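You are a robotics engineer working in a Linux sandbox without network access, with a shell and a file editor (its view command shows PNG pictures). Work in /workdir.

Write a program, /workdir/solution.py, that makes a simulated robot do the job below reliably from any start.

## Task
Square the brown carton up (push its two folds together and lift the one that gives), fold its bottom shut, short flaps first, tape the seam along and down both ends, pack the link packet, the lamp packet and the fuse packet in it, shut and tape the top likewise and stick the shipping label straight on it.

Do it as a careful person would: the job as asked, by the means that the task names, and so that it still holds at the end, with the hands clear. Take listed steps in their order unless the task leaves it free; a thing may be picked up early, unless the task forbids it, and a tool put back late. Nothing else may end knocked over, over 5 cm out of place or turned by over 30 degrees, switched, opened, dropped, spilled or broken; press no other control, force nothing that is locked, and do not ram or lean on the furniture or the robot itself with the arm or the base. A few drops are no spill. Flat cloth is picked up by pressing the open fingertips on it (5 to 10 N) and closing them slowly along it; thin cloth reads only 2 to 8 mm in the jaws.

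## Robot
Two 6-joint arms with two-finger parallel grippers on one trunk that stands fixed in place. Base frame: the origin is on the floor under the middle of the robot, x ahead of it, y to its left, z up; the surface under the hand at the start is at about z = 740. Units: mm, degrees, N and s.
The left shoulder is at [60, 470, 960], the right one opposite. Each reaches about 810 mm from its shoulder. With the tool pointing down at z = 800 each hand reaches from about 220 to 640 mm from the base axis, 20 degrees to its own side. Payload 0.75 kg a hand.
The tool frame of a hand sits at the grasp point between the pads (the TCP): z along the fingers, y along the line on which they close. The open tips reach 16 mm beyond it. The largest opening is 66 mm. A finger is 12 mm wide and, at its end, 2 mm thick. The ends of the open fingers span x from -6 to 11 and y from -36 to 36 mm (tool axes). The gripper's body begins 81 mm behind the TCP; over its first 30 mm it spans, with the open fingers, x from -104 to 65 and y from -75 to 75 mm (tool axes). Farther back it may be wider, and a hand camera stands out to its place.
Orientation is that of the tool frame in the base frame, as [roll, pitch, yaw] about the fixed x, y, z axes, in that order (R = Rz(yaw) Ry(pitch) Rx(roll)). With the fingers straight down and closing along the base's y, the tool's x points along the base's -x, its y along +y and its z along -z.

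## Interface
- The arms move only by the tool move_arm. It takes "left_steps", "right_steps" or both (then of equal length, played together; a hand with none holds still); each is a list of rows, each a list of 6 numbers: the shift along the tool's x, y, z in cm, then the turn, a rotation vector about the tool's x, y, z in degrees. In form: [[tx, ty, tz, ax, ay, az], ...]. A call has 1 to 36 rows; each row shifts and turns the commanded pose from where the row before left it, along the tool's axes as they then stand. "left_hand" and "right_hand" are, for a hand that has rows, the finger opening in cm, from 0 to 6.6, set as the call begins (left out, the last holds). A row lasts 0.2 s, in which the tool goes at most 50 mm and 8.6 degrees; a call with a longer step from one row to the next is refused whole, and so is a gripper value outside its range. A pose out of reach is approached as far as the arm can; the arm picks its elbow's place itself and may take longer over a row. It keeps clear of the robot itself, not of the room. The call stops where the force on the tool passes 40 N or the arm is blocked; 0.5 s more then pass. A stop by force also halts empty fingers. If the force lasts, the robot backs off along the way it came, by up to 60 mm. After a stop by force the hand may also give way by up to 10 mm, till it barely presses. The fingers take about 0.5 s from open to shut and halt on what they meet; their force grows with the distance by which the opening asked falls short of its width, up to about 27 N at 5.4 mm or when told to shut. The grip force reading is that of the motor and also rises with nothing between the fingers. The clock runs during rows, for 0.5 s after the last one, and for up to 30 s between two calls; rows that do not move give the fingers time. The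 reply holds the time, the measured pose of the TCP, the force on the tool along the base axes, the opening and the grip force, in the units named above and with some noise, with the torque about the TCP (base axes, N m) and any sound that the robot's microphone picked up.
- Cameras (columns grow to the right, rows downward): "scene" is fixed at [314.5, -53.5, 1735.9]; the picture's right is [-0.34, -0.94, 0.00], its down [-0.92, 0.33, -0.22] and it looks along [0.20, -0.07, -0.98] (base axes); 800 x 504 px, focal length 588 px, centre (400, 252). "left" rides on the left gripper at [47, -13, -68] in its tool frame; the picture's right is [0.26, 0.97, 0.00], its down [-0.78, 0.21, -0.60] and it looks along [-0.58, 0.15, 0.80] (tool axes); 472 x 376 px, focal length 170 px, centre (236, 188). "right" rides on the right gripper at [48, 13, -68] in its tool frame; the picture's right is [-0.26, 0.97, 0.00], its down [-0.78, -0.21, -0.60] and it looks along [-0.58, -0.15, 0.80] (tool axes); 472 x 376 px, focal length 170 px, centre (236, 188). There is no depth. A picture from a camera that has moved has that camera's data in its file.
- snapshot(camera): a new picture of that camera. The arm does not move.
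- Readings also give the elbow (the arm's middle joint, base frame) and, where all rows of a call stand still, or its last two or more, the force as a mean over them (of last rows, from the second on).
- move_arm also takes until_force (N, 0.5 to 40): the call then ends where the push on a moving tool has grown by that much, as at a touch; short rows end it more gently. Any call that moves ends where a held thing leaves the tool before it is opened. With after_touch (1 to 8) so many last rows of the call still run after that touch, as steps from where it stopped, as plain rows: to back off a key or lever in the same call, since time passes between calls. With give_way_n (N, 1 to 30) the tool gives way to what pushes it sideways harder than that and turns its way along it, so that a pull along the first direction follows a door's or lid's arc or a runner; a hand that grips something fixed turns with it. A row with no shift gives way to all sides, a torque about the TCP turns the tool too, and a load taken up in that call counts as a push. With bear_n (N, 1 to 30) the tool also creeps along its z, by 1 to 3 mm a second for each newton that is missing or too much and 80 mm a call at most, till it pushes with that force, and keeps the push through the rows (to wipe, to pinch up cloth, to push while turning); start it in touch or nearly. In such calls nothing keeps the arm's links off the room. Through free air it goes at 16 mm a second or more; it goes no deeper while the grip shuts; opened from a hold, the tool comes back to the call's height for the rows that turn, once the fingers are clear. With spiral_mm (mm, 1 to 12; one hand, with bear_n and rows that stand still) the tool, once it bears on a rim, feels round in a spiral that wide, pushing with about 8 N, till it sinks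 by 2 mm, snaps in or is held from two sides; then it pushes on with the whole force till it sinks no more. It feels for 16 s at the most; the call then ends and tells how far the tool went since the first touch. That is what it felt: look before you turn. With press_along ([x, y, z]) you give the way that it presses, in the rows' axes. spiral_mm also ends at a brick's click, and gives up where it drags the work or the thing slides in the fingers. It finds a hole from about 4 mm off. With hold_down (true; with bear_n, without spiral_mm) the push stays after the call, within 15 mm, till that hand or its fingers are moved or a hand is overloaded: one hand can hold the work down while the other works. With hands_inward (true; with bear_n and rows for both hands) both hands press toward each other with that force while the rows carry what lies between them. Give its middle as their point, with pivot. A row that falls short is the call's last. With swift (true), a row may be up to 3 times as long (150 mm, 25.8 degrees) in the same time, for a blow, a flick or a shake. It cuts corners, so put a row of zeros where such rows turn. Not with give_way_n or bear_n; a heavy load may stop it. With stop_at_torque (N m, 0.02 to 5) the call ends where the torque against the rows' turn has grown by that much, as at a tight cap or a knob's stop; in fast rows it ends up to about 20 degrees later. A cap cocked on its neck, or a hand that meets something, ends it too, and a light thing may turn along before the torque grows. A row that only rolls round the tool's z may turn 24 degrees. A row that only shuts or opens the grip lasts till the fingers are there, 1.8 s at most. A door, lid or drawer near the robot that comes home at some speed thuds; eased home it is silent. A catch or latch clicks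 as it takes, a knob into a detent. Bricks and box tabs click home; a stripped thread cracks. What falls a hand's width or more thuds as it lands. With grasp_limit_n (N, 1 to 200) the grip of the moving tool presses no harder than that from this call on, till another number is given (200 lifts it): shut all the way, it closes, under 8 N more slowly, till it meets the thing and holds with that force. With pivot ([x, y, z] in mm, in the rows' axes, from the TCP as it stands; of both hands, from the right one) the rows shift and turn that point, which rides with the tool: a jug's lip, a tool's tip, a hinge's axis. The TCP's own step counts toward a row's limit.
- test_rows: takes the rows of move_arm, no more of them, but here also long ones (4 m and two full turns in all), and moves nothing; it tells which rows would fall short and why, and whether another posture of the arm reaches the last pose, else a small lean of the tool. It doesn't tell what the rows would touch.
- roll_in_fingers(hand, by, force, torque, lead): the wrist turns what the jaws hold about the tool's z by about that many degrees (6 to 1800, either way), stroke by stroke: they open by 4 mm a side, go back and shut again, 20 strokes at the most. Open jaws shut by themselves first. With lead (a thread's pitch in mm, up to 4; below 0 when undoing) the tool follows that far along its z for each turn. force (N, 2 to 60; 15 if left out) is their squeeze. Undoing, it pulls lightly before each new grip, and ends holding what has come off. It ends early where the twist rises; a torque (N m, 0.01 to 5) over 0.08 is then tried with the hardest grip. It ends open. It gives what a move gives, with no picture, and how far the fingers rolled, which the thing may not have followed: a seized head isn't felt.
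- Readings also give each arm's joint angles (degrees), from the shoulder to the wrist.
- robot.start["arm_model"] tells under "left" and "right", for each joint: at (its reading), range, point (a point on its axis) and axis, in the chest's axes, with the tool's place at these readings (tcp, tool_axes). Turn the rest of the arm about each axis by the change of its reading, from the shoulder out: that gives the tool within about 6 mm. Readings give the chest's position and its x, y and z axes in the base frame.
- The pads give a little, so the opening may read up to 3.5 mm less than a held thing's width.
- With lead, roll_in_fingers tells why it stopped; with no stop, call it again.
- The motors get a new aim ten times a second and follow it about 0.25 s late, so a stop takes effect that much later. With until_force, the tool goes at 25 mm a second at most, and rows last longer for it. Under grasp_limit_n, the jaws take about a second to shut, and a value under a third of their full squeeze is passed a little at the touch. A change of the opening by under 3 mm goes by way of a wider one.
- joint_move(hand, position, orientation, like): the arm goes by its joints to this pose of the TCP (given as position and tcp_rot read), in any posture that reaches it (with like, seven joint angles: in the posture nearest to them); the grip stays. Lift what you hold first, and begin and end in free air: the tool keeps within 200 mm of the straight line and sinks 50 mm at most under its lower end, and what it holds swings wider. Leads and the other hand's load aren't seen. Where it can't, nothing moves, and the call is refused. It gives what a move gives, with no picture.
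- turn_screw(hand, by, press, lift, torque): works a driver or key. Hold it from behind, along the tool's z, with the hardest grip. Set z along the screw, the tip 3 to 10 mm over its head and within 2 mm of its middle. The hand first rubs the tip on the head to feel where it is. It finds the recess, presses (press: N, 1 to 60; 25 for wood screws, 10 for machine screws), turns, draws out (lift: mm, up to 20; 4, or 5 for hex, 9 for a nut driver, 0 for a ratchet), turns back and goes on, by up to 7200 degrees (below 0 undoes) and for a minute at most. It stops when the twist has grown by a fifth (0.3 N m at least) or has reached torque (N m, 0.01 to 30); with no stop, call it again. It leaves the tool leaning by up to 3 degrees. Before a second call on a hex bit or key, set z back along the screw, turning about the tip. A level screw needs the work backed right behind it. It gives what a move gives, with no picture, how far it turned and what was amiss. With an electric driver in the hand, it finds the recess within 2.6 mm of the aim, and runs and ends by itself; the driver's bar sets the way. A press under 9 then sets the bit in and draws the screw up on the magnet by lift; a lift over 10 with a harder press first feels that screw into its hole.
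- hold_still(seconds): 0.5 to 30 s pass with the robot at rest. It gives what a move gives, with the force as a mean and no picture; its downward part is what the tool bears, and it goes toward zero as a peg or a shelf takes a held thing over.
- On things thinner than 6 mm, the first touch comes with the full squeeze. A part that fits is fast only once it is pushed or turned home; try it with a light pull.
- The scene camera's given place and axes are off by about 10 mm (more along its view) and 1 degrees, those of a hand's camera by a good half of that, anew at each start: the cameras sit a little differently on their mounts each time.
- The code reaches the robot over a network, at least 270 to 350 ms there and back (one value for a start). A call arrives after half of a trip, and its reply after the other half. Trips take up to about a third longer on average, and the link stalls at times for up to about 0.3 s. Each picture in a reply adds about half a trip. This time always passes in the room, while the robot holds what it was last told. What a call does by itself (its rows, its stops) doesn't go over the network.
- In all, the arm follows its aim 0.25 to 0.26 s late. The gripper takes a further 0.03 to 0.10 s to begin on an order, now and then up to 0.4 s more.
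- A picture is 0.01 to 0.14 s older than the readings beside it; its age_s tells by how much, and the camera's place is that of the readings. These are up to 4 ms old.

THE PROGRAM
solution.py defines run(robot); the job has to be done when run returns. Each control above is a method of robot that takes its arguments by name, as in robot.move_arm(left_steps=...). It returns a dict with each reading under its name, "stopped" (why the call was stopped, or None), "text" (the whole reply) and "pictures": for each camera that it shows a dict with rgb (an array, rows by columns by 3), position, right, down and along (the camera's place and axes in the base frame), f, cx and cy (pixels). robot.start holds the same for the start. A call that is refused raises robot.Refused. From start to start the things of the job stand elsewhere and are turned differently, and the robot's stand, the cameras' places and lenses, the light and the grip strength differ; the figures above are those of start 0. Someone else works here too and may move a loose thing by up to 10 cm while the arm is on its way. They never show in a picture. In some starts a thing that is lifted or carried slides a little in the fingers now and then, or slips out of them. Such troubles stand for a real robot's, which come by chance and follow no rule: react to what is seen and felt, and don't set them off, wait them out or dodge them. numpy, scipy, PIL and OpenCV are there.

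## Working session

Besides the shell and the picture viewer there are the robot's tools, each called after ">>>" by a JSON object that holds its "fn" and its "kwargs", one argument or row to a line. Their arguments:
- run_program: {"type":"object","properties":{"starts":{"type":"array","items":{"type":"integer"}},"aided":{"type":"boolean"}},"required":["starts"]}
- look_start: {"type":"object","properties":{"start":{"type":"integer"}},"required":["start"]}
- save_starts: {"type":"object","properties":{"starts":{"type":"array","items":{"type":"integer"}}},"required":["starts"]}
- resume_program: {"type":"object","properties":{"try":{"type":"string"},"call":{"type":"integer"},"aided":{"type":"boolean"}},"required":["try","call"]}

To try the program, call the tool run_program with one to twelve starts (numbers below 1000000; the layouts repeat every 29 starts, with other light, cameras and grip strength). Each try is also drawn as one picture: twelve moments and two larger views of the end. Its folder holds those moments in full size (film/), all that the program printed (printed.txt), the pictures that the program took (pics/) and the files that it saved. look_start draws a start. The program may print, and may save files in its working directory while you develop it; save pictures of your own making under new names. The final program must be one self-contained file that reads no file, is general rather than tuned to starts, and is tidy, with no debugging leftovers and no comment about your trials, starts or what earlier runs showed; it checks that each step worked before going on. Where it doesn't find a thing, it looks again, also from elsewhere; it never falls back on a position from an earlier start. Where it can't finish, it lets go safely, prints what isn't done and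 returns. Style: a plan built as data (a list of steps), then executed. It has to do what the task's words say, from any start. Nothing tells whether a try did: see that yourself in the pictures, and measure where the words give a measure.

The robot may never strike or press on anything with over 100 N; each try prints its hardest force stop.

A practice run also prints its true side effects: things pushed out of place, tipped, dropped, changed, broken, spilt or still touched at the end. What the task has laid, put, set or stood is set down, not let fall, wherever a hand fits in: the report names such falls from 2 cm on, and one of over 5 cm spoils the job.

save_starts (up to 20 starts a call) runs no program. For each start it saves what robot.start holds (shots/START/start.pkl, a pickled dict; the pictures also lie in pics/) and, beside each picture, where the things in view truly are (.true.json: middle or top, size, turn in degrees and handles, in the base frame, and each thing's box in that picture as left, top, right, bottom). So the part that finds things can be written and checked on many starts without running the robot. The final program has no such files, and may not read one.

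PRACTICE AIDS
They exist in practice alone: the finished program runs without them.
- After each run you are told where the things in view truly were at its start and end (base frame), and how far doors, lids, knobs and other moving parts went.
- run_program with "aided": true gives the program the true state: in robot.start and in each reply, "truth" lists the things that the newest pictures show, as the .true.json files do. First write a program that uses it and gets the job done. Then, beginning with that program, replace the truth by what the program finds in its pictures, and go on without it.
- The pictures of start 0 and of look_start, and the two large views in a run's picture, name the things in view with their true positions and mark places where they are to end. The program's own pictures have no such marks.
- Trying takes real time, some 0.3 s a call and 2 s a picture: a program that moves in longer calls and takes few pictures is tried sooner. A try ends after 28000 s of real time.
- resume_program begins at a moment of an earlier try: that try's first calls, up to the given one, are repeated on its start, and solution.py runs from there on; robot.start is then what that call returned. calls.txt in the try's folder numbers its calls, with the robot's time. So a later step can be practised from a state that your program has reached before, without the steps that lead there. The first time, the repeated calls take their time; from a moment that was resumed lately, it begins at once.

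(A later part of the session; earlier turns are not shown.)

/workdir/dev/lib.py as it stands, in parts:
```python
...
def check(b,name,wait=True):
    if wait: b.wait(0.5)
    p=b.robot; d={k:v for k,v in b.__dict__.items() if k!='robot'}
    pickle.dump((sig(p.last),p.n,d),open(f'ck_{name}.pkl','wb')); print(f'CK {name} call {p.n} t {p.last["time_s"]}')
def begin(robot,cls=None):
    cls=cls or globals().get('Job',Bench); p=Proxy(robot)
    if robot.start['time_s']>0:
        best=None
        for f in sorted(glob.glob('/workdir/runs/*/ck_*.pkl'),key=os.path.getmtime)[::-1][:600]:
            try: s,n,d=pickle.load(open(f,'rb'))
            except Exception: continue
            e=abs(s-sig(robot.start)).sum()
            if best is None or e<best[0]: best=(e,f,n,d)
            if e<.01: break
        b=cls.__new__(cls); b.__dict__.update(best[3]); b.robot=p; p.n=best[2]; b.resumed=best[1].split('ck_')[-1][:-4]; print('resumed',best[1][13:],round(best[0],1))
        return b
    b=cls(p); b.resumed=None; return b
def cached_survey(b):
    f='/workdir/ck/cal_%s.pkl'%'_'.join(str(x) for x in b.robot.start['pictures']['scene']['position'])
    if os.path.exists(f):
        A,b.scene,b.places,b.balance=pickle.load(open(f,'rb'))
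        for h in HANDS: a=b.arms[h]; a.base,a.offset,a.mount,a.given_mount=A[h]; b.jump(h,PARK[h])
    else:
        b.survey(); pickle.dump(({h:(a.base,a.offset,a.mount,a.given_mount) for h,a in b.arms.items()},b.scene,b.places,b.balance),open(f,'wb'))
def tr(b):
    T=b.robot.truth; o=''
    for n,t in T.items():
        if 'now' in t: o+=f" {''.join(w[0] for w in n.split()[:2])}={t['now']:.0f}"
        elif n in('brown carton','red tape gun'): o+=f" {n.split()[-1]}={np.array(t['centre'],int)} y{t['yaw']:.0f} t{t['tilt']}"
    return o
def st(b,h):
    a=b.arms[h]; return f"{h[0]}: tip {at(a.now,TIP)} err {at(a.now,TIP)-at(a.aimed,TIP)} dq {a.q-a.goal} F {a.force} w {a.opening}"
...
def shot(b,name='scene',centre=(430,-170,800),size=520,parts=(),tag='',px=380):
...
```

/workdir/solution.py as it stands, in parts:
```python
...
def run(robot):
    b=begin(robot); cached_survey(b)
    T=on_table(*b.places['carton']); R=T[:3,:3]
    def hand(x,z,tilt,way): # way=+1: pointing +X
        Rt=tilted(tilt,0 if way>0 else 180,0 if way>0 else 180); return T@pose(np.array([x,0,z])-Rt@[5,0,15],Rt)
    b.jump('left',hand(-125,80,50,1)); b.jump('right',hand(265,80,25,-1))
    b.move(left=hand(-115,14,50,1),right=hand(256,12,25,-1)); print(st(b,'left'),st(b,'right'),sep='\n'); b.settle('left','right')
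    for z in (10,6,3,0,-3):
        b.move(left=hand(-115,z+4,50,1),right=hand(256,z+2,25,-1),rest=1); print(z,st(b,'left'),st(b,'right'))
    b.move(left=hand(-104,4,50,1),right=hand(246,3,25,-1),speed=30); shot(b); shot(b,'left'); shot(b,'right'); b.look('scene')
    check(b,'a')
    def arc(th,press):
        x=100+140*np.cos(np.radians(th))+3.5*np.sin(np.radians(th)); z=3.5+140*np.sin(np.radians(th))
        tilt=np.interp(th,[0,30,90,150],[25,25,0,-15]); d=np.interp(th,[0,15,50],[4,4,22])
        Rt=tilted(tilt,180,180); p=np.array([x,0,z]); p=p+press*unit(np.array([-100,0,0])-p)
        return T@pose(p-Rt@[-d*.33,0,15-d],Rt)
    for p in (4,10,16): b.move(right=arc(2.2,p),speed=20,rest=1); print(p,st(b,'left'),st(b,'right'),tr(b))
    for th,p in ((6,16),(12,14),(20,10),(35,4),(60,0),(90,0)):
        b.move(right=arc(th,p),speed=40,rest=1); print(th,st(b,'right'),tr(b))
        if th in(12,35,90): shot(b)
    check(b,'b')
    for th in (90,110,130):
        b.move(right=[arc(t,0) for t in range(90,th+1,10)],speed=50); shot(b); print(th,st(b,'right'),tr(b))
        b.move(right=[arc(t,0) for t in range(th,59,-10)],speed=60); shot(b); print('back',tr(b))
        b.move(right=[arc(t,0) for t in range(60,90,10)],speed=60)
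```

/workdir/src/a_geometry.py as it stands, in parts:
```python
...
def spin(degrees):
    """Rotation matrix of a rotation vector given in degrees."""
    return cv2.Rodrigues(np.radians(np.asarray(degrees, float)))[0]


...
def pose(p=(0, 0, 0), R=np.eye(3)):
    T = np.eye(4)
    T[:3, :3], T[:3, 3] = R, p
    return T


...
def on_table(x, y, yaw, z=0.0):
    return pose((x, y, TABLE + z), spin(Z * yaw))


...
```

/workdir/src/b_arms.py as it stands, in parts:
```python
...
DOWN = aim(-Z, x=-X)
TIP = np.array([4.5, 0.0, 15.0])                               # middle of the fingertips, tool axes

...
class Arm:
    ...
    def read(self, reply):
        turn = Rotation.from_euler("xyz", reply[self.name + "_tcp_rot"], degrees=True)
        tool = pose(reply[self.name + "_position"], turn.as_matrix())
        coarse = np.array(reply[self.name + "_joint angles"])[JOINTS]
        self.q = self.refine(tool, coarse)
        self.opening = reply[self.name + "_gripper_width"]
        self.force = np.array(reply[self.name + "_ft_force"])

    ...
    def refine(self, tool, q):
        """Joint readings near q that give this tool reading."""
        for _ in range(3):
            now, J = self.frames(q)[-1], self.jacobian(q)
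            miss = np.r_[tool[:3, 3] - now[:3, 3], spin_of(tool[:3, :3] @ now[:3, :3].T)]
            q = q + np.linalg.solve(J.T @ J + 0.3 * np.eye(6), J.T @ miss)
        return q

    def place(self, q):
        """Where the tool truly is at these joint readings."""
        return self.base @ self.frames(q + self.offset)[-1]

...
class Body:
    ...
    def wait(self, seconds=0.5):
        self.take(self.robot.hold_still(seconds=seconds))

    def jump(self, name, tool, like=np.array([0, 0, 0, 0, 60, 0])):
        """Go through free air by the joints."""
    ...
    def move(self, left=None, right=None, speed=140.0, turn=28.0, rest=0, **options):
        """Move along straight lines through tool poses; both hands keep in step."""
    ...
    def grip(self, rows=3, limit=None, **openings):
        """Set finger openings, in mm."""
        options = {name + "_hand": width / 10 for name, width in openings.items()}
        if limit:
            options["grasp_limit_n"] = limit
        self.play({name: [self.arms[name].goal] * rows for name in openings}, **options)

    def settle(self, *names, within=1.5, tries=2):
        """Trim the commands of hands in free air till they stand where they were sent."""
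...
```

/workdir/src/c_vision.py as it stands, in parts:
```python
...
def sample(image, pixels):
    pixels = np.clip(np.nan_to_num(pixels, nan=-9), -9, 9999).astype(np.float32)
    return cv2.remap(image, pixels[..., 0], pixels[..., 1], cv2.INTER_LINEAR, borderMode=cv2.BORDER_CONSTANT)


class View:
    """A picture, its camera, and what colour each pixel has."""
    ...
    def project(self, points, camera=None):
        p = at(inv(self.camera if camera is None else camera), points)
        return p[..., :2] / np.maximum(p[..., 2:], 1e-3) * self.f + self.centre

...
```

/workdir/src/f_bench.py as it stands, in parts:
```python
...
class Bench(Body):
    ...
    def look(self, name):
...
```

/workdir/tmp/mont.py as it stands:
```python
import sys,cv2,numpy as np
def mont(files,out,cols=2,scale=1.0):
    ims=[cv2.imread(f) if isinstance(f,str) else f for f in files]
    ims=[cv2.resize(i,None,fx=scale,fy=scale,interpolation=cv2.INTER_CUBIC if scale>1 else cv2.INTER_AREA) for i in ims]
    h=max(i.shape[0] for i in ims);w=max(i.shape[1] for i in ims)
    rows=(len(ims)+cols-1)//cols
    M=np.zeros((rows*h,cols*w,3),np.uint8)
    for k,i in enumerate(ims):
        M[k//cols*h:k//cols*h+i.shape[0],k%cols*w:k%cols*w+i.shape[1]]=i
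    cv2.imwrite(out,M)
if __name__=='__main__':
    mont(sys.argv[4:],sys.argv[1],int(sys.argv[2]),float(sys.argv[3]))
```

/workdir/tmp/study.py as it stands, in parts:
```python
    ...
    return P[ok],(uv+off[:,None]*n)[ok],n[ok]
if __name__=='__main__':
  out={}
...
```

>>> {"fn": "run_program", "kwargs": {
  "starts": [6],
  "aided": true
}}

```text
start 6: the program ran to its end; ended at 112 s after 75 calls; force stops 0; side effects: ks link is still touched; picture: runs/005_start6/film.png
truly, at the start (base frame, mm): brown carton middle [420.0, -140.0, 742.0], turned -90.0 degrees; link packet middle [428.0, 64.0, 757.0], turned -68.0 degrees; brown carton inside top [378.0, -140.0, 813.0], turned -90.0 degrees; lamp packet middle [398.0, 224.0, 759.0], turned -66.0 degrees; fuse packet middle [302.0, 61.0, 755.0], turned -161.0 degrees; shipping label middle [573.0, 90.0, 815.0], turned -90.0 degrees; brown carton left bottom flap middle [340.0, -110.0, 748.0], turned to 0.0 degrees (shut 90.0, open 0.0); brown carton front bottom flap middle [336.0, -140.0, 742.0], turned to 0.0 degrees (shut 90.0, open 0.0); brown carton left wall middle [420.0, -110.0, 748.0], turned to 2.0 degrees (shut 90.0, open 0.0); brown carton back bottom flap middle [336.0, -280.0, 751.0], turned to 0.0 degrees (shut 90.0, open 0.0); brown carton back wall middle [420.0, -280.0, 751.0], turned to 178.0 degrees (shut 90.0, open 0.0); brown carton left top flap middle [500.0, -110.0, 748.0], turned to 0.0 degrees (shut 90.0, open 0.0); brown carton front top flap middle [504.0, -140.0, 742.0], turned to 0.0 degrees (shut 90.0, open 0.0); brown carton back top flap middle [504.0, -280.0, 751.0], turned to 0.0 degrees (shut 90.0, open 0.0); label feeder middle [606.0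, 90.0, 777.0], turned -90.0 degrees
truly, at the end (base frame, mm): link packet middle [436.0, 49.0, 757.0], turned -67.0 degrees; brown carton inside top [379.0, -120.0, 813.0], turned -91.0 degrees; lamp packet middle [398.0, 224.0, 759.0], turned -66.0 degrees; fuse packet middle [302.0, 61.0, 755.0], turned -161.0 degrees; shipping label middle [573.0, 90.0, 815.0], turned -90.0 degrees; brown carton left wall middle [422.0, -91.0, 748.0], turned to 2.0 degrees (shut 90.0, open 0.0); brown carton left top flap middle [502.0, -92.0, 748.0], turned to 0.0 degrees (shut 90.0, open 0.0); brown carton left bottom flap middle [342.0, -90.0, 748.0], turned to 0.0 degrees (shut 90.0, open 0.0); brown carton back wall middle [419.0, -261.0, 751.0], turned to 178.0 degrees (shut 90.0, open 0.0); brown carton front top flap middle [505.0, -123.0, 742.0], turned to 0.0 degrees (shut 90.0, open 0.0); brown carton front bottom flap middle [338.0, -120.0, 742.0], turned to 0.0 degrees (shut 90.0, open 0.0); brown carton back bottom flap middle [335.0, -260.0, 751.0], turned to 0.0 degrees (shut 90.0, open 0.0); brown carton back top flap middle [503.0, -262.0, 751.0], turned to 0.0 degrees (shut 90.0, open 0.0); label feeder middle [606.0, 90.0, 777.0], turned -90.0 degrees; red tape gun middle [465.0, -512.0, 769.0], turned 10.0 degrees; carton leaflet middle [784.0, -240.0, 873.0], turned -90.0 degrees
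truly, parts that move: brown carton left bottom flap turns from 90 (shut) to 0 (open) degrees: 0 at the start, 0 to 0 on the way, 0 at the end; brown carton front bottom flap turns from 90 (shut) to 0 (open) degrees: 0 at the start, 0 to 0 on the way, 0 at the end; brown carton left wall turns from 90 (shut) to 0 (open) degrees: 2 at the start, 2 to 2 on the way, 2 at the end; brown carton back bottom flap turns from 90 (shut) to 0 (open) degrees: 0 at the start, 0 to 0 on the way, 0 at the end; brown carton back wall turns from 90 (shut) to 0 (open) degrees: 178 at the start, 178 to 178 on the way, 178 at the end; brown carton left top flap turns from 90 (shut) to 0 (open) degrees: 0 at the start, 0 to 0 on the way, 0 at the end; brown carton front top flap turns from 90 (shut) to 0 (open) degrees: 0 at the start, 0 to 0 on the way, 0 at the end; brown carton back top flap turns from 90 (shut) to 0 (open) degrees: 0 at the start, 0 to 0 on the way, 0 at the end
 0.2] F [-6.  10.  23.7] w 65.9 r: tip [ 418.6 -376.   743.9] err [ 2.  -0.3  1.4] dq [-0.1 -0.2 -0.   0.3 -0.1 -0.3] F [ 0.8 -1.2 -1.3] w 65.9  lw=2 rw=2 lt=0 bw=178 lb=0 ft=0 bt=0 fb=0 bb=0 gun=[ 465 -512  769] y10 t0
16 l: tip [428.3 -40.1 761.3] err [10.2 -1.7 16.9] dq [-0.6 -1.3 -0.2  0.8 -0.1  0.2] F [-6.3  9.  23.5] w 65.9 r: tip [ 417.3 -370.4  743.9] err [ 0.6 -0.7  1.5] dq [-0.2 -0.2 -0.   0.   0.2  0.3] F [-1.1 -0.8  1.4] w 65.9  lw=2 rw=2 lt=0 lb=0 bw=178 ft=0 fb=0 bt=0 bb=0 gun=[ 465 -512  769] y10 t0
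6 r: tip [ 416.3 -369.6  749.9] err [-0.4 -0.2 -1.3] dq [-0.   0.3 -0.1 -0.1  0.1  0.4] F [ 2.6 -0.3 -5.1] w 65.9  lw=2 rw=2 lt=0 lb=0 bw=178 ft=0 fb=0 bt=0 bb=0 gun=[ 465 -512  769] y10 t0
12 r: tip [ 416.9 -369.8  763.9] err [ 0.2 -0.3 -1.3] dq [ 0.   0.2 -0.2 -0.2 -0.   0.5] F [ 4.6  0.3 -6. ] w 65.9  lw=2 rw=2 lt=0 lb=0 bw=178 ft=0 fb=0 bt=0 bb=0 gun=[ 465 -512  769] y10 t0
20 r: tip [ 417.1 -368.2  780.1] err [ 0.4  0.1 -1. ] dq [ 0.   0.2 -0.   0.1 -0.2 -0. ] F [ 3.4  0.  -3.4] w 65.9  lw=2 rw=2 lt=0 lb=0 bw=178 ft=0 fb=0 bt=0 bb=0 gun=[ 465 -512  769] y10 t0
35 r: tip [ 415.5 -357.4  804.8] err [-1.3  0.4 -1.2] dq [-0.   0.1  0.2  0.4  0.  -0.1] F [ 0.2  1.1 -3.6] w 65.9  lw=2 lt=0 rw=2 lb=0 bw=178 ft=0 fb=0 bb=0 bt=0 gun=[ 465 -512  769] y10 t0
60 r: tip [ 416.5 -321.5  839.7] err [-0.4  0.4 -1. ] dq [-0.   0.2 -0.   0.2  0.   0.3] F [-0.2  0.  -3.8] w 65.9  lw=2 lt=0 lb=0 rw=2 bw=178 ft=0 fb=0 bb=0 bt=0 gun=[ 465 -512  769] y10 t0
90 r: tip [ 416.9 -257.2  862.3] err [-0.3  0.2  0.8] dq [-0.1 -0.1 -0.1  0.2  0.2  0.3] F [-6.4 -3.5  0.6] w 65.9  lw=2 lt=0 lb=0 ft=0 bw=178 fb=0 rw=2 bb=0 bt=0 gun=[ 465 -512  769] y10 t0
CK b call 60 t 85.8
90 r: tip [ 417.3 -256.9  862.5] err [0.1 0.5 1. ] dq [-0.1  0.  -0.2  0.2  0.3  0.3] F [-5.7 -4.   0.7] w 65.9  lw=2 lt=0 lb=0 ft=0 bw=178 fb=0 rw=2 bb=0 bt=0 gun=[ 465 -512  769] y10 t0
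back  lw=2 lt=0 lb=0 rw=2 bw=178 ft=0 fb=0 bt=0 bb=0 gun=[ 465 -512  769] y10 t0
110 r: tip [ 416.9 -210.5  854.5] err [-0.5  0.6  0.3] dq [ 0.   0.  -0.1  0.2  0.1  0.1] F [-5.6 -4.5  0.5] w 65.9  lw=2 lt=0 lb=0 ft=0 bw=178 fb=0 rw=2 bb=0 bt=0 gun=[ 465 -512  769] y10 t0
back  lw=2 lt=0 lb=0 rw=2 bw=178 ft=0 fb=0 bt=0 bb=0 gun=[ 465 -512  769] y10 t0
130 r: tip [ 417.6 -170.   833.1] err [-0.   0.2  1.9] dq [-0.1 -0.3  0.1  0.2 -0.1  0. ] F [-6.5 -6.5  1.1] w 65.9  lw=2 lt=0 lb=0 ft=0 fb=0 bw=178 bb=0 bt=0 rw=2 gun=[ 465 -512  769] y10 t0
back  lw=2 lt=0 lb=0 rw=2 bw=178 ft=0 fb=0 bt=0 bb=0 gun=[ 465 -512  769] y10 t0
```

```bash
cd /workdir; head -9 runs/005_start6/printed.txt | cut -c1-330; python3 - <<'E'
s=open('/workdir/dev/lib.py').read()
s=s.replace("    cls=cls or globals()","    sys.stdout=open('log.txt','w',buffering=1)\n    cls=cls or globals()")
open('/workdir/dev/lib.py','w').write(s)
E
```

```text
{'carton': array([ 417.7, -142.1,  -90.2]), 'link': array([426.4,  62.3, -68.3]), 'lamp': array([396.8, 222.5, -66.6]), 'fuse': array([300. ,  59.7,  19. ]), 'table': array([244.3, 324.4,  -0.2])} [1.  0.8 0.4 0.8 0.9 0.8 0.9 0.7 0.9 0.7 0.8 0.9 0.8 0.7 0.8]
l: tip [420.3 -28.  760. ] err [ 2.1 -0.5  5.7] dq [-0.2 -0.5 -0.1 -0.1  0.2  0.7] F [-5.   7.6  9.5] w 65.9
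r: tip [ 415.2 -398.1  751.5] err [-1.4 -0.5 -0.7] dq [-0.1  0.   0.2 -0.  -0.  -0.3] F [ 1.7 -0.2  2.4] w 65.9
10 l: tip [421.3 -29.6 760.4] err [ 3.1 -2.2  6. ] dq [-0.  -0.4 -0.2  0.4 -0.1 -0.1] F [-1.2  2.9 11.9] w 65.9 r: tip [ 416.5 -397.1  751.1] err [-0.1  0.6 -1.1] dq [ 0.1  0.3 -0.1  0.1  0.1  0.5] F [-1.8 -0.1  0.6] w 65.9
6 l: tip [421.6 -29.9 760.4] err [ 3.4 -2.4 10. ] dq [-0.1 -0.8 -0.1  0.4  0.1  0.2] F [-6.8  6.9 19.7] w 65.9 r: tip [ 418.7 -397.1  749.8] err [2.1 0.6 1.6] dq [ 0.1 -0.2 -0.1  0.3 -0.1 -0. ] F [-2.   0.   5.3] w 65.8
3 l: tip [422.7 -31.1 761.2] err [ 4.5 -3.7 13.8] dq [-0.2 -1.1 -0.1  1.   0.2  0.3] F [-3.6  6.8 20.5] w 65.9 r: tip [ 417.7 -394.2  746.8] err [1.1 3.4 1.5] dq [ 0.4 -0.2 -0.1  0.4 -0.  -0.5] F [-1.6  1.5  4.2] w 65.7
0 l: tip [423.1 -31.4 761.3] err [ 4.9 -4.  16.9] dq [-0.2 -1.5  0.   0.9  0.2  0.7] F [-8.3  9.7 24.4] w 65.9 r: tip [ 416.4 -393.3  743.5] err [-0.2  4.4  1.3] dq [ 0.6 -0.1 -0.1  0.2  0.2 -0.7] F [-3.6  2.2  5.6] w 65.9
-3 l: tip [424.5 -32.4 762. ] err [ 6.3 -5.  20.6] dq [-0.2 -1.8 -0.1  1.   0.3  1. ] F [-10.4  11.8  26.5] w 65.9 r: tip [ 416.8 -393.3  743.3] err [0.2 4.3 4.1] dq [ 0.5 -0.5 -0.1 -0.   0.7 -0.3] F [-7.7 -0.3 14.1] w 65.9
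CK a call 47 t 67.4
```

View /workdir/runs/005_start6/m.png

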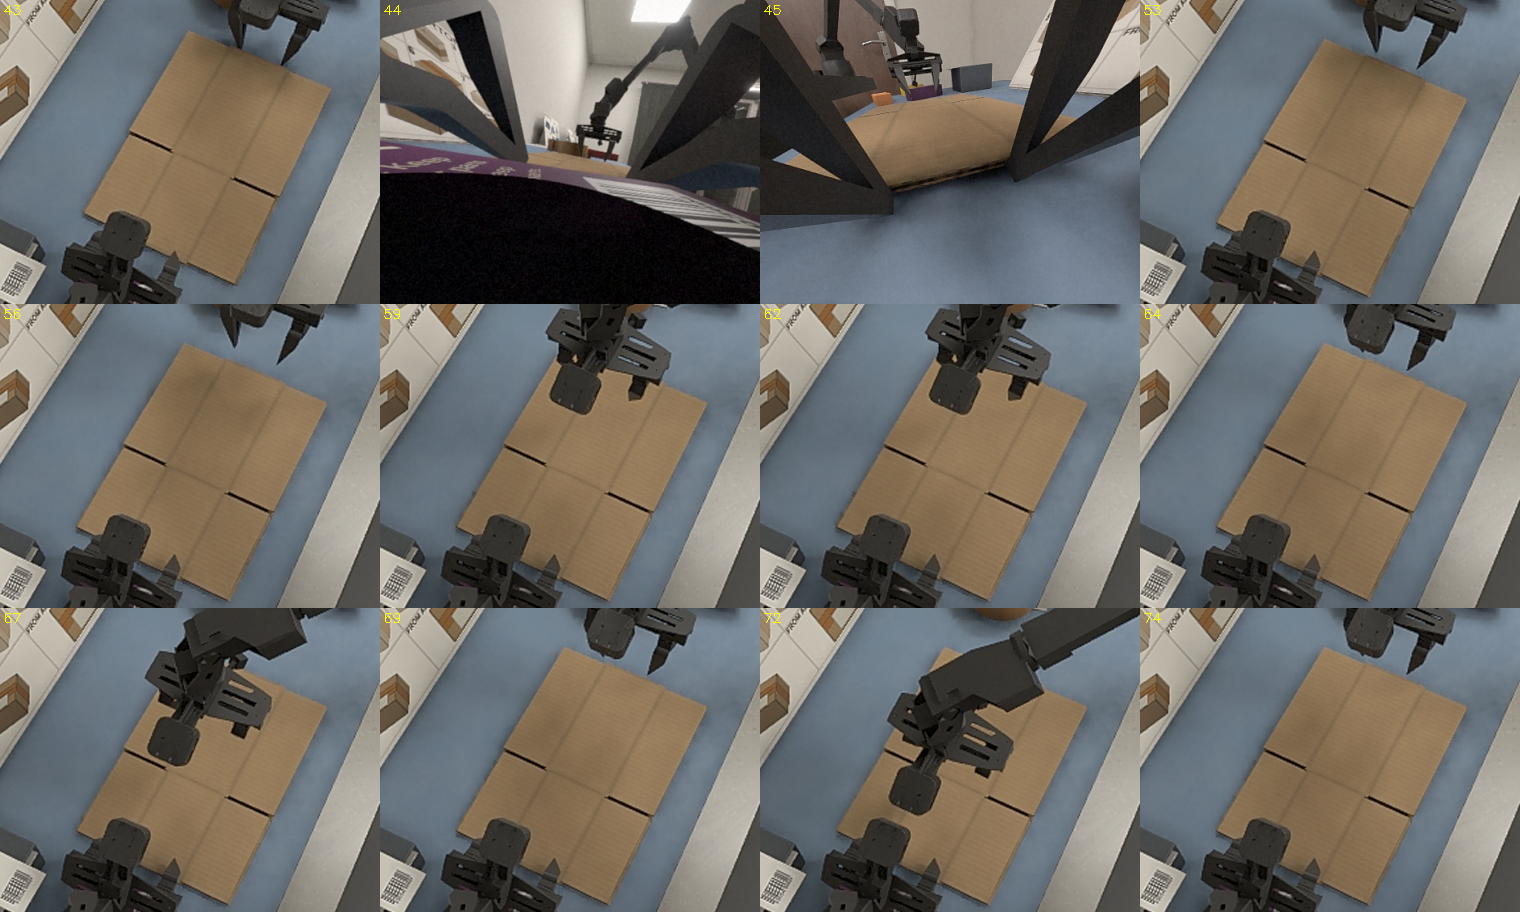

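```bash
cd /workdir; sed -i 's/TIP = np.array(\[4.5, 0.0, 15.0\]) /TIP = np.array([5.0, 0.0, 16.0]) /' src/b_arms.py
python3 - <<'E'
s=open('solution.py').read()
s=s.replace("    T=on_table(*b.places['carton']);","    if abs(b.places['carton'][0]-470)>20: return gun(b)\n    T=on_table(*b.places['carton']);").replace("for z in (10,6,3,0,-3)","for z in (6,3,0,-2)")
s+='''
def gun(b):
    b.look('right'); t=b.robot.truth['red tape gun']; print(t); G=on_table(t['centre'][0]-2.3,t['centre'][1]-2,t['yaw'])
    g=lambda z,u=-55:G@pose([u,-17,z],DOWN)
    b.jump('right',g(130)); shot(b,'right'); t=b.robot.truth['red tape gun']; G=on_table(t['centre'][0]-2.3,t['centre'][1]-2,t['yaw'])
    b.move(right=g(22)); b.settle('right'); shot(b,'right'); check(b,'g0')
    b.grip(right=0,rows=5); print(st(b,'right'),b.robot.last['right_finger_force'],tr(b)); c=at(G,[0,0,60])
    for z in (30,50,100,160):
        b.move(right=g(z),speed=50,rest=2); print(st(b,'right'),b.robot.last['right_moment'],tr(b))
    shot(b,'right'); shot(b,centre=c)
    b.wait(5); print(st(b,'right'),tr(b))
    check(b,'g1')
    b.move(right=g(300)); 
    for a in (30,60,90):
        b.move(right=g(300)@pose(R=spin(Y*a))@pose([0,0,0]),rest=2) if a<45 else None; print(a,st(b,'right'),tr(b))
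    shot(b,'right'); shot(b,centre=c)
'''
open('solution.py','w').write(s)
E
```

```text
(no output)
```

>>> {"fn": "run_program", "kwargs": {
  "starts": [8,6],
  "aided": true
}}

```text
start 8: the program ran to its end; ended at 118 s after 74 calls; force stops 0; side effects: ks carton left is still touched; picture: runs/006_start8/film.png
truly, at the start (base frame, mm): brown carton middle [470.0, -190.0, 742.0], turned -90.0 degrees; link packet middle [356.0, 18.0, 757.0], turned 134.0 degrees; brown carton inside top [428.0, -190.0, 813.0], turned -90.0 degrees; lamp packet middle [530.0, 101.0, 759.0], turned 161.0 degrees; fuse packet middle [353.0, 155.0, 755.0], turned -119.0 degrees; shipping label middle [623.0, 40.0, 815.0], turned -90.0 degrees; brown carton left bottom flap middle [390.0, -160.0, 748.0], turned to 0.0 degrees (shut 90.0, open 0.0); brown carton front bottom flap middle [386.0, -190.0, 742.0], turned to 0.0 degrees (shut 90.0, open 0.0); brown carton left wall middle [470.0, -160.0, 748.0], turned to 2.0 degrees (shut 90.0, open 0.0); brown carton back bottom flap middle [386.0, -330.0, 751.0], turned to 0.0 degrees (shut 90.0, open 0.0); brown carton back wall middle [470.0, -330.0, 751.0], turned to 178.0 degrees (shut 90.0, open 0.0); brown carton left top flap middle [550.0, -160.0, 748.0], turned to 0.0 degrees (shut 90.0, open 0.0); brown carton front top flap middle [554.0, -190.0, 742.0], turned to 0.0 degrees (shut 90.0, open 0.0); brown carton back top flap middle [554.0, -330.0, 751.0], turned to 0.0 degrees (shut 90.0, open 0.0); label feeder middle [656.0, 40.0, 777.0], turned -90.0 degrees
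truly, at the end (base frame, mm): brown carton middle [477.0, -188.0, 742.0], turned -90.0 degrees; link packet middle [356.0, 18.0, 757.0], turned 134.0 degrees; brown carton inside top [435.0, -188.0, 813.0], turned -90.0 degrees; lamp packet middle [530.0, 101.0, 759.0], turned 161.0 degrees; fuse packet middle [353.0, 155.0, 755.0], turned -119.0 degrees; shipping label middle [623.0, 40.0, 815.0], turned -90.0 degrees; brown carton left wall middle [477.0, -99.0, 813.0], turned to 79.2 degrees (shut 90.0, open 0.0); brown carton right wall middle [478.0, -303.0, 812.0], turned to 79.2 degrees (shut 90.0, open 0.0); brown carton right bottom flap middle [398.0, -303.0, 812.0], turned to -0.0 degrees (shut 90.0, open 0.0); brown carton left top flap middle [557.0, -99.0, 813.0], turned to 0.0 degrees (shut 90.0, open 0.0); brown carton left bottom flap middle [397.0, -100.0, 813.0], turned to 1.2 degrees (shut 90.0, open 0.0); brown carton right top flap middle [558.0, -302.0, 812.0], turned to -0.0 degrees (shut 90.0, open 0.0); brown carton back wall middle [477.0, -214.0, 883.0], turned to 100.8 degrees (shut 90.0, open 0.0); brown carton back bottom flap middle [393.0, -214.0, 883.0], turned to 0.0 degrees (shut 90.0, open 0.0); brown carton front top flap middle [561.0, -187.0, 742.0], turned to 0.3 degrees (shut 90.0, open 0.0); brown carton back top flap middle [561.0, -213.0, 883.0], turned to 0.0 degrees (shut 90.0, open 0.0)
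truly, parts that move: brown carton left bottom flap turns from 90 (shut) to 0 (open) degrees: 0 at the start, 0 to 1.2 on the way, 1.2 at the end; brown carton front bottom flap turns from 90 (shut) to 0 (open) degrees: 0 at the start, 0 to 1.4 on the way, 1.2 at the end; brown carton left wall turns from 90 (shut) to 0 (open) degrees: 2 at the start, 2 to 129.1 on the way, 79.2 at the end; brown carton back bottom flap turns from 90 (shut) to 0 (open) degrees: 0 at the start, 0 to 0 on the way, 0 at the end; brown carton back wall turns from 90 (shut) to 0 (open) degrees: 178 at the start, 50.9 to 178 on the way, 100.8 at the end; brown carton left top flap turns from 90 (shut) to 0 (open) degrees: 0 at the start, 0 to 0 on the way, 0 at the end; brown carton front top flap turns from 90 (shut) to 0 (open) degrees: 0 at the start, 0 to 0.3 on the way, 0.3 at the end; brown carton back top flap turns from 90 (shut) to 0 (open) degrees: 0 at the start, 0 to 0 on the way, 0 at the end

start 6: the program ran to its end; ended at 34 s after 22 calls; force stops 0; side effects: ks gun is still touched; picture: runs/006_start6/film.png
truly, at the start (base frame, mm): brown carton middle [420.0, -140.0, 742.0], turned -90.0 degrees; link packet middle [428.0, 64.0, 757.0], turned -68.0 degrees; brown carton inside top [378.0, -140.0, 813.0], turned -90.0 degrees; lamp packet middle [398.0, 224.0, 759.0], turned -66.0 degrees; fuse packet middle [302.0, 61.0, 755.0], turned -161.0 degrees; shipping label middle [573.0, 90.0, 815.0], turned -90.0 degrees; brown carton left bottom flap middle [340.0, -110.0, 748.0], turned to 0.0 degrees (shut 90.0, open 0.0); brown carton front bottom flap middle [336.0, -140.0, 742.0], turned to 0.0 degrees (shut 90.0, open 0.0); brown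 carton left wall middle [420.0, -110.0, 748.0], turned to 2.0 degrees (shut 90.0, open 0.0); brown carton back bottom flap middle [336.0, -280.0, 751.0], turned to 0.0 degrees (shut 90.0, open 0.0); brown carton back wall middle [420.0, -280.0, 751.0], turned to 178.0 degrees (shut 90.0, open 0.0); brown carton left top flap middle [500.0, -110.0, 748.0], turned to 0.0 degrees (shut 90.0, open 0.0); brown carton front top flap middle [504.0, -140.0, 742.0], turned to 0.0 degrees (shut 90.0, open 0.0); brown carton back top flap middle [504.0, -280.0, 751.0], turned to 0.0 degrees (shut 90.0, open 0.0); label feeder middle [606.0, 90.0, 777.0], turned -90.0 degrees
truly, at the end (base frame, mm): brown carton middle [420.0, -140.0, 742.0], turned -90.0 degrees; link packet middle [428.0, 64.0, 757.0], turned -68.0 degrees; brown carton inside top [378.0, -140.0, 813.0], turned -90.0 degrees; lamp packet middle [398.0, 224.0, 759.0], turned -66.0 degrees; fuse packet middle [302.0, 61.0, 755.0], turned -161.0 degrees; shipping label middle [573.0, 90.0, 815.0], turned -90.0 degrees; red tape gun middle [440.0, -512.0, 985.0], turned 7.0 degrees; brown carton back wall middle [420.0, -280.0, 751.0], turned to 178.0 degrees (shut 90.0, open 0.0); brown carton back bottom flap middle [336.0, -280.0, 751.0], turned to 0.0 degrees (shut 90.0, open 0.0); brown carton back top flap middle [504.0, -280.0, 751.0], turned to 0.0 degrees (shut 90.0, open 0.0)
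truly, parts that move: brown carton left bottom flap turns from 90 (shut) to 0 (open) degrees: 0 at the start, 0 to 0 on the way, 0 at the end; brown carton front bottom flap turns from 90 (shut) to 0 (open) degrees: 0 at the start, 0 to 0 on the way, 0 at the end; brown carton left wall turns from 90 (shut) to 0 (open) degrees: 2 at the start, 2 to 2 on the way, 2 at the end; brown carton back bottom flap turns from 90 (shut) to 0 (open) degrees: 0 at the start, 0 to 0 on the way, 0 at the end; brown carton back wall turns from 90 (shut) to 0 (open) degrees: 178 at the start, 178 to 178 on the way, 178 at the end; brown carton left top flap turns from 90 (shut) to 0 (open) degrees: 0 at the start, 0 to 0 on the way, 0 at the end; brown carton front top flap turns from 90 (shut) to 0 (open) degrees: 0 at the start, 0 to 0 on the way, 0 at the end; brown carton back top flap turns from 90 (shut) to 0 (open) degrees: 0 at the start, 0 to 0 on the way, 0 at the end
```

```bash
cd /workdir; cat runs/006_start*/log.txt | sed 's/ [lfbr][tb]=-\?0//g' | cut -c1-260; python3 tmp/mont.py tmp/a.png 1 1 runs/006_start8/m.png; python3 -c "
import cv2,numpy as np
cv2.imwrite('tmp/a.png',np.vstack([cv2.imread(f'runs/006_start{s}/m.png') for s in (8,6)]))"
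```

```text
{'name': 'red tape gun', 'centre': [464.0, -506.0, 769.0], 'size': [307.0, 125.0, 58.0], 'yaw': 10.0, 'tilt': 0, 'foot_top_z': [740.0, 798.0], 'handles': [[375.0, -539.0, 769.0]]}
CK g0 call 9 t 10.9
r: tip [ 406.  -536.3  744.9] err [ 0.5 -1.2 -1.1] dq [-0.1  0.3 -0.3 -0.3  0.1  0.2] F [ 1.8 -0.4 -1.3] w 21.8 25.4  carton=[ 420 -140  742] y-90 t0 gun=[ 464 -507  769] y10 t0 bw=178 lw=2
r: tip [ 404.9 -535.7  749.7] err [-0.7 -0.5 -4.3] dq [-0.   0.8 -0.2 -0.2 -0.2  0.1] F [ 4.8 -1.2 -8.2] w 21.7 [-0.21, -0.09, 0.09]  carton=[ 420 -140  742] y-90 t0 gun=[ 463 -507  772] y10 t1 bw=178 lw=2
r: tip [ 403.3 -536.1  769.9] err [-2.2 -0.9 -4.1] dq [-0.1  0.7 -0.1 -0.3  0.1  0.3] F [-0.5  0.4 -6.8] w 21.8 [-0.21, -0.26, 0.0]  carton=[ 420 -140  742] y-90 t0 gun=[ 463 -507  786] y9 t7 bw=178 lw=2
r: tip [ 402.7 -535.9  819.3] err [-2.9 -0.7 -4.7] dq [-0.   0.5  0.4 -0.4 -0.4  0.7] F [ 0.3 -0.6 -6.8] w 21.7 [-0.11, 0.04, 0.0]  carton=[ 420 -140  742] y-90 t0 gun=[ 463 -507  819] y9 t22 bw=178 lw=2
r: tip [ 401.4 -535.2  878.2] err [-4.2 -0.1 -5.8] dq [ 0.   0.7  0.4 -0.3  0.2  0.3] F [-1.1 -0.4 -8.1] w 21.7 [-0.1, 0.12, -0.04]  carton=[ 420 -140  742] y-90 t0 gun=[ 457 -507  862] y10 t37 bw=178 lw=2
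r: tip [ 402.8 -535.6  880.1] err [-2.7 -0.5 -3.9] dq [ 0.   0.6  0.1 -0.4  0.3  0.4] F [-0.2  0.9 -7.4] w 21.7  carton=[ 420 -140  742] y-90 t0 gun=[ 459 -507  865] y10 t37 rw=2 bw=178 lw=2
CK g1 call 18 t 28.4
30 r: tip [ 397.8 -537.4 1026.8] err [-0.5 -0.9 -1.9] dq [-0.1  0.   0.4 -0.1 -0.3  0.7] F [-8.1  1.3 -7.7] w 21.7  carton=[ 420 -140  742] y-90 t0 gun=[ 440 -512  985] y7 t66 rw=2 bw=178
60 r: tip [ 397.8 -537.4 1026.8] err [-0.5 -0.9 -1.9] dq [-0.1  0.   0.4 -0.1 -0.3  0.7] F [-8.1  1.3 -7.7] w 21.7  carton=[ 420 -140  742] y-90 t0 gun=[ 440 -512  985] y7 t66 rw=2 bw=178
90 r: tip [ 397.8 -537.4 1026.8] err [-0.5 -0.9 -1.9] dq [-0.1  0.   0.4 -0.1 -0.3  0.7] F [-8.1  1.3 -7.7] w 21.7  carton=[ 420 -140  742] y-90 t0 gun=[ 440 -512  985] y7 t66 rw=2 bw=178
{'carton': array([ 471.5, -188.9,  -90.1]), 'link': array([357. ,  19.2, -45.7]), 'lamp': array([531.9, 102.4, -19.5]), 'fuse': array([354.4, 156.7,  60.5]), 'table': array([296.2, 276.3,   0. ])} [1.  1.  0.6 0.8 0.9 0.8 0.9 0.9 0.9 0.7 0.9 1.  0.8 0.8 0.8]
l: tip [471.4 -74.7 755.2] err [-0.3 -0.   1.8] dq [-0.  -0.2  0.2  0.1  0.1  0.1] F [-7.   6.6  4.3] w 65.9
r: tip [ 470.9 -443.4  750.1] err [-0.2  1.  -1. ] dq [ 0.1  0.2 -0.1  0.   0.   0.2] F [ 1.1 -1.   2.2] w 65.9
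6 l: tip [471.8 -74.2 749.1] err [ 0.1  0.4 -0.2] dq [ 0.  -0.  -0.1 -0.7 -0.   0.5] F [-7.2  6.9  3.3] w 65.9 r: tip [ 471.3 -444.   748.6] err [0.2 0.5 1.5] dq [ 0.1 -0.4  0.4  0.  -0.4 -0.1] F [-2.1  0.6  4.2] w 65.9
3 l: tip [472.  -74.7 745.9] err [ 0.3 -0.1 -0.4] dq [ 0.1  0.1 -0.4 -0.9  0.1  0.7] F [-5.2  5.   2.3] w 65.9 r: tip [ 471.2 -442.7  746.4] err [0.  1.8 2.3] dq [ 0.3 -0.5  0.4  0.1 -0.4 -0.7] F [-3.4  1.1  5.7] w 65.9
0 l: tip [473.  -75.7 743.6] err [ 1.3 -1.   0.2] dq [ 0.1  0.3 -0.9 -1.   0.2  0.9] F [-4.1  2.5  2.6] w 65.9 r: tip [ 470.8 -441.1  744.4] err [-0.4  3.4  3.3] dq [ 0.5 -0.7  0.4 -0.1 -0.1 -0.8] F [-4.6  2.6  6.8] w 65.6
-2 l: tip [473.  -76.  743.5] err [ 1.3 -1.4  2.1] dq [ 0.   0.1 -0.8 -0.8  0.2  0.8] F [-4.   3.8  4. ] w 65.9 r: tip [ 471.  -441.   743.9] err [-0.1  3.5  4.8] dq [ 0.5 -0.8  0.4 -0.   0.1 -0.9] F [-8.6  0.  12.3] w 65.9
CK a call 46 t 69.6
4 l: tip [475.5 -83.8 743.3] err [ 3.8  1.9 -0.1] dq [-0.2  0.  -0.1 -0.2 -0.3 -0.1] F [-5.8  6.3  3.9] w 65.9 r: tip [ 471.8 -433.1  743.8] err [ 0.6 -4.6  2.2] dq [-0.5 -0.5  0.3 -0.2 -0.2 -0.2] F [ 2.3 -2.3  0.2] w 65.9  carton=[ 471 -187  742] y-90 t0 rw=2
10 l: tip [475.5 -83.8 743.3] err [ 3.8  1.9 -0.1] dq [-0.2  0.  -0.1 -0.2 -0.3 -0.1] F [-6.4  7.4  4.9] w 65.9 r: tip [ 473.3 -433.2  743.9] err [  2.1 -10.7   2.5] dq [-1.3 -0.5  0.2 -0.3 -0.3 -0.4] F [ 3.6 -4.9  2.3] w 65.9  carton=[ 471 -187  742] y-90 t0 
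16 l: tip [475.7 -83.6 743.3] err [ 4.   2.1 -0.1] dq [-0.3  0.1 -0.2 -0.2 -0.2 -0.1] F [-6.4  6.1  5. ] w 65.9 r: tip [ 474.2 -433.2  744.1] err [  3.  -16.7   2.8] dq [-2.1 -0.6  0.2 -0.5 -0.3 -0.9] F [-1.7 -5.6  3.4] w 65.9  carton=[ 471 -187  742] y-90 t0 
6 r: tip [ 471.4 -432.2  747.4] err [  0.3 -16.1  -2.7] dq [-2.1  0.2  0.2 -0.4 -0.3 -1.4] F [ 4.8 -5.7 -4.1] w 65.9  carton=[ 471 -187  742] y-91 t0 rw=2 lw=2 bw=178 gun=[ 514 -557  769] y9 t0
12 r: tip [ 471.7 -431.7  761.9] err [  0.5 -15.4  -2.2] dq [-2.   0.1  0.2 -0.3 -0.3 -1.5] F [ 5.2 -6.1 -4. ] w 65.9  carton=[ 471 -187  746] y-90 t2 rw=2 lw=2 bw=178 gun=[ 514 -557  769] y9 t0
20 r: tip [ 470.9 -430.4  777.6] err [ -0.3 -15.3  -2.4] dq [-2.   0.1  0.3 -0.4 -0.2 -1.3] F [ 3.5 -5.5 -5.2] w 65.9  carton=[ 471 -187  751] y-91 t5 rw=2 lw=2 bw=178 gun=[ 514 -557  769] y9 t0
35 r: tip [ 473.2 -426.5  804.2] err [  2.  -21.8  -0.7] dq [-2.6 -0.1  0.1 -1.  -0.2 -1.7] F [ 1.1 -8.6 -4. ] w 65.9  carton=[ 472 -186  758] y-90 t10 lw=2 rw=2 bw=178
60 r: tip [ 480.2 -414.8  841.4] err [  9.  -45.8   1.7] dq [-5.5 -0.4  0.1 -1.9 -0.2 -3.7] F [  1.1 -16.6   0.3] w 65.9  carton=[ 476 -179  769] y-90 t16 lw=2 rw=2 bw=178
90 r: tip [ 485.3 -330.8  878.5] err [ 13.9 -26.2  18. ] dq [-3.2 -1.7 -0.9 -1.3  1.1 -2.7] F [ -8.4 -11.8  23.3] w 65.9  carton=[ 482 -181  742] y-90 t0 lw=72 rw=72 bw=108
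CK b call 59 t 89.5
90 r: tip [ 485.2 -329.8  879. ] err [ 13.8 -25.2  18.5] dq [-3.1 -1.8 -0.9 -1.4  1.1 -2.4] F [ -5.8 -11.   23.2] w 65.9  carton=[ 482 -181  742] y-90 t0 lw=73 rw=73 bw=107
back  carton=[ 480 -182  742] y-91 t1 lw=47 rw=47 bw=133
110 r: tip [ 475.3 -246.8  868.3] err [ 3.9 11.7 15.1] dq [ 0.8 -1.2 -1.2  0.6 -0.1 -0. ] F [-2.4  3.1  9.4] w 65.9  carton=[ 473 -226  742] y-91 t0 lw=126 rw=126 bw=54 fb=1
back  carton=[ 468 -271  742] y-90 t0 rw=96 lw=96 bw=84 fb=1
130 r: tip [ 485.5 -243.6  836.1] err [ 14.  -26.    5.9] dq [-3.1 -0.8  0.4 -1.   0.2 -1.4] F [ -6.1 -11.8   6.3] w 65.9  carton=[ 474 -200  746] y-92 t2 lw=129 rw=129 lb=1 bw=51 fb=1
back  carton=[ 477 -188  742] y-90 t0 lw=79 rw=79 lb=1 fb=1 bw=101
```

View /workdir/tmp/a.png

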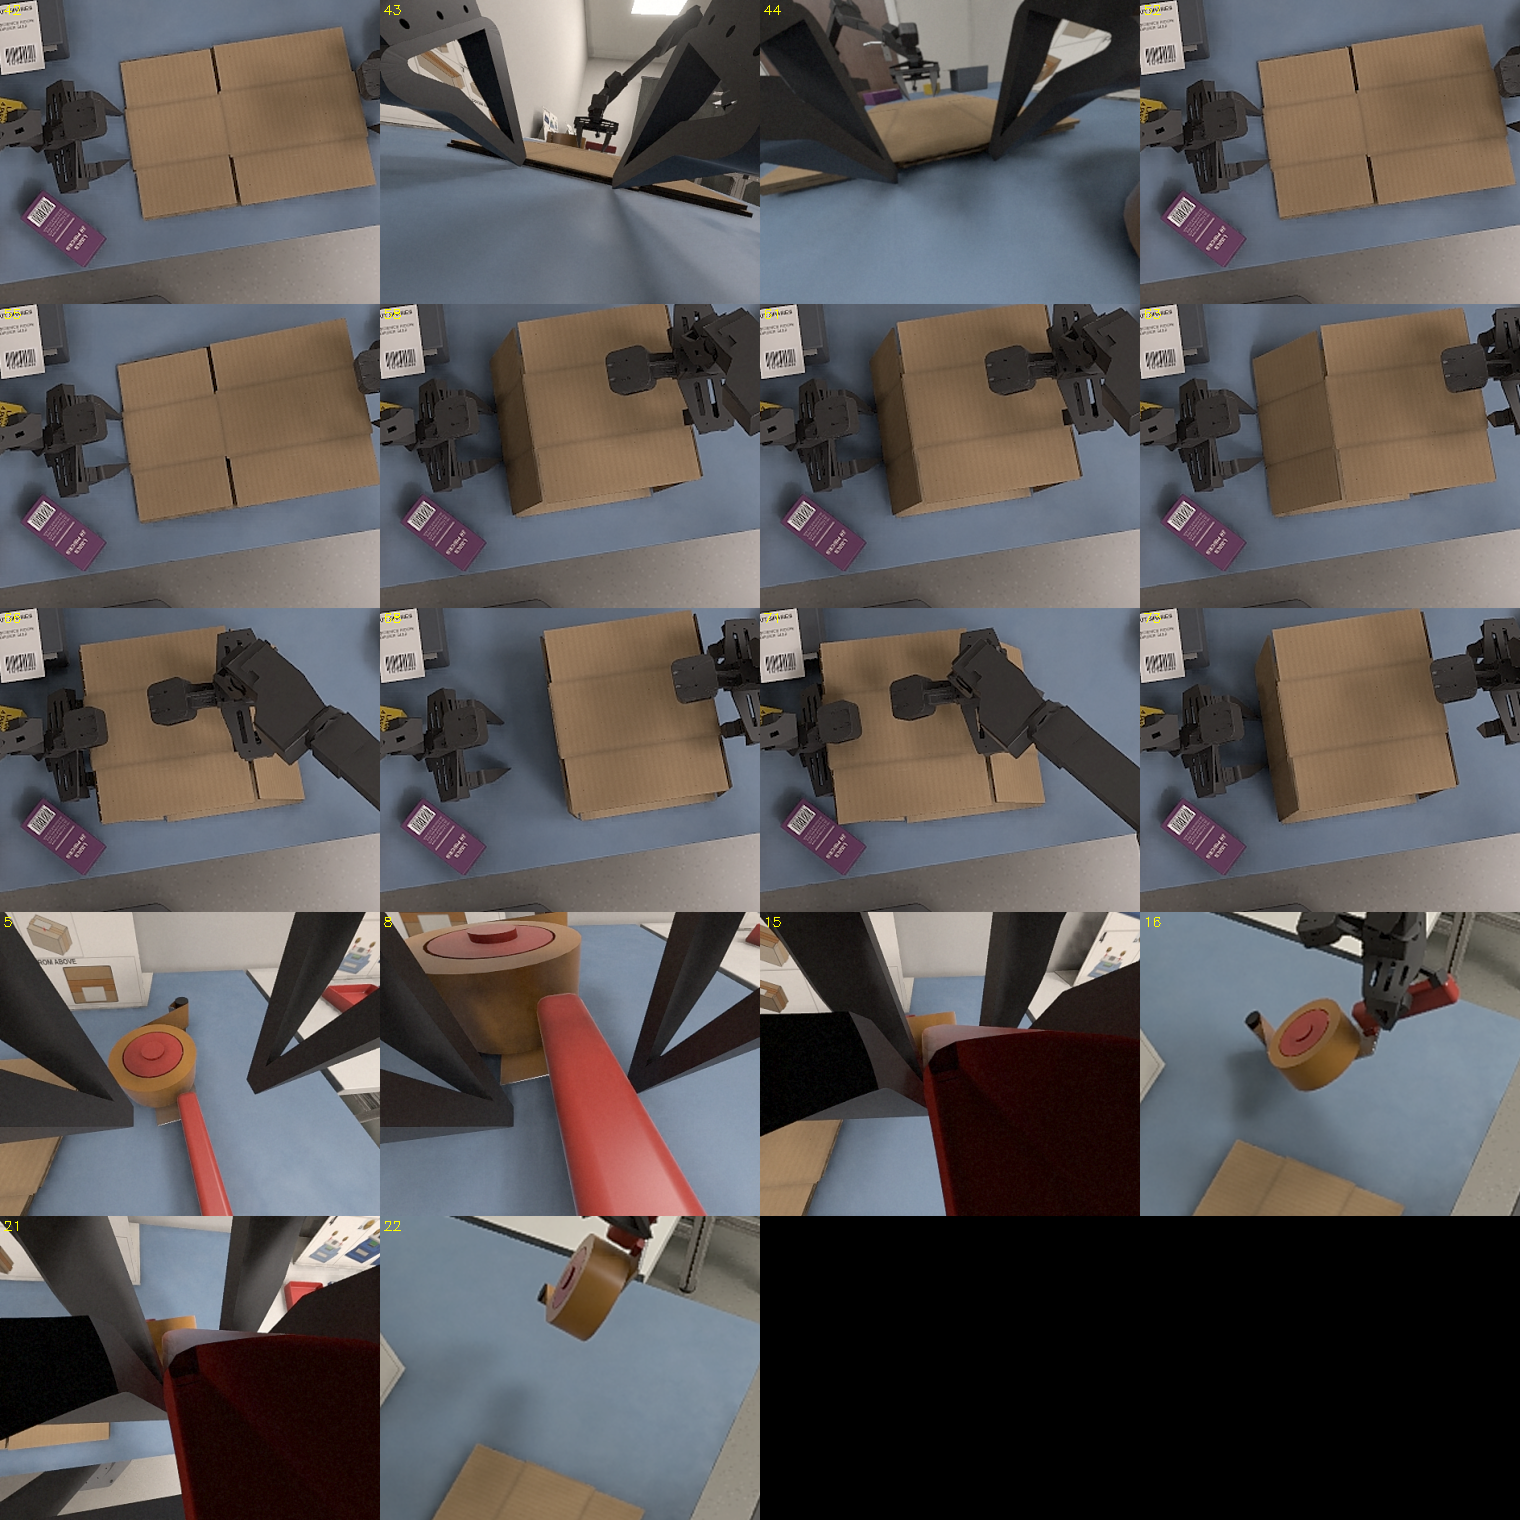

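```bash
cd /workdir
cat > tmp/gun.py <<'E'
import sys;sys.path.append('dev')
from lib import *
s0,log,shots=pickle.load(open('runs/003_start8/data.pkl','rb'))
A,scene,places,bal=pickle.load(open('ck/cal_274.1_-109.6_1775.2.pkl','rb'))
a=Arm('right',s0); a.base,a.offset,a.mount,a.given_mount=A['right']; V=[]
for h,c,r,_ in shots[1:7]:
    v=View(h,c); a.read(r); v.camera=a.place(a.refine(v.given@inv(a.given_mount),a.q))@a.mount; V.append(v)
G=on_table(514.9,-555,10)
def rect(v,z,u0,u1,v0,v1,s):
    us=np.arange(u0,u1,1/s); vs=np.arange(v1,v0,-1/s); g=np.stack(np.broadcast_arrays(us[None],vs[:,None],z),-1)
    im=cv2.cvtColor(np.uint8(255*(sample(v.rgb,v.project(at(G,g)))/255)**.6),cv2.COLOR_RGB2BGR)
    for u in range(u0,u1,20):
        cv2.putText(im,str(u),(int((u-u0)*s),12),0,.35,(0,255,255))
        for w in range(v0,v1,20): cv2.circle(im,(int((u-u0)*s),int((v1-w)*s)),1,(0,255,255),-1)
    for w in range(v0,v1,20): cv2.putText(im,str(w),(0,int((v1-w)*s)),0,.35,(0,255,255))
    print(at(inv(G),v.camera[:3,3])); return im
if __name__=='__main__':
  mont([rect(V[1],55,-40,180,-80,80,3),rect(V[1],2,-40,180,-80,80,3),rect(V[0],43,-180,40,-80,80,3),rect(V[3],55,100,180,-80,-20,8)],'tmp/a.png',2)
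E
python3 tmp/gun.py
```

```text
[ 74.6  -4.6 175. ]
[ 74.6  -4.6 175. ]
[-40.3   5.4 203.1]
[ 21.9 116.8 213.1]
```

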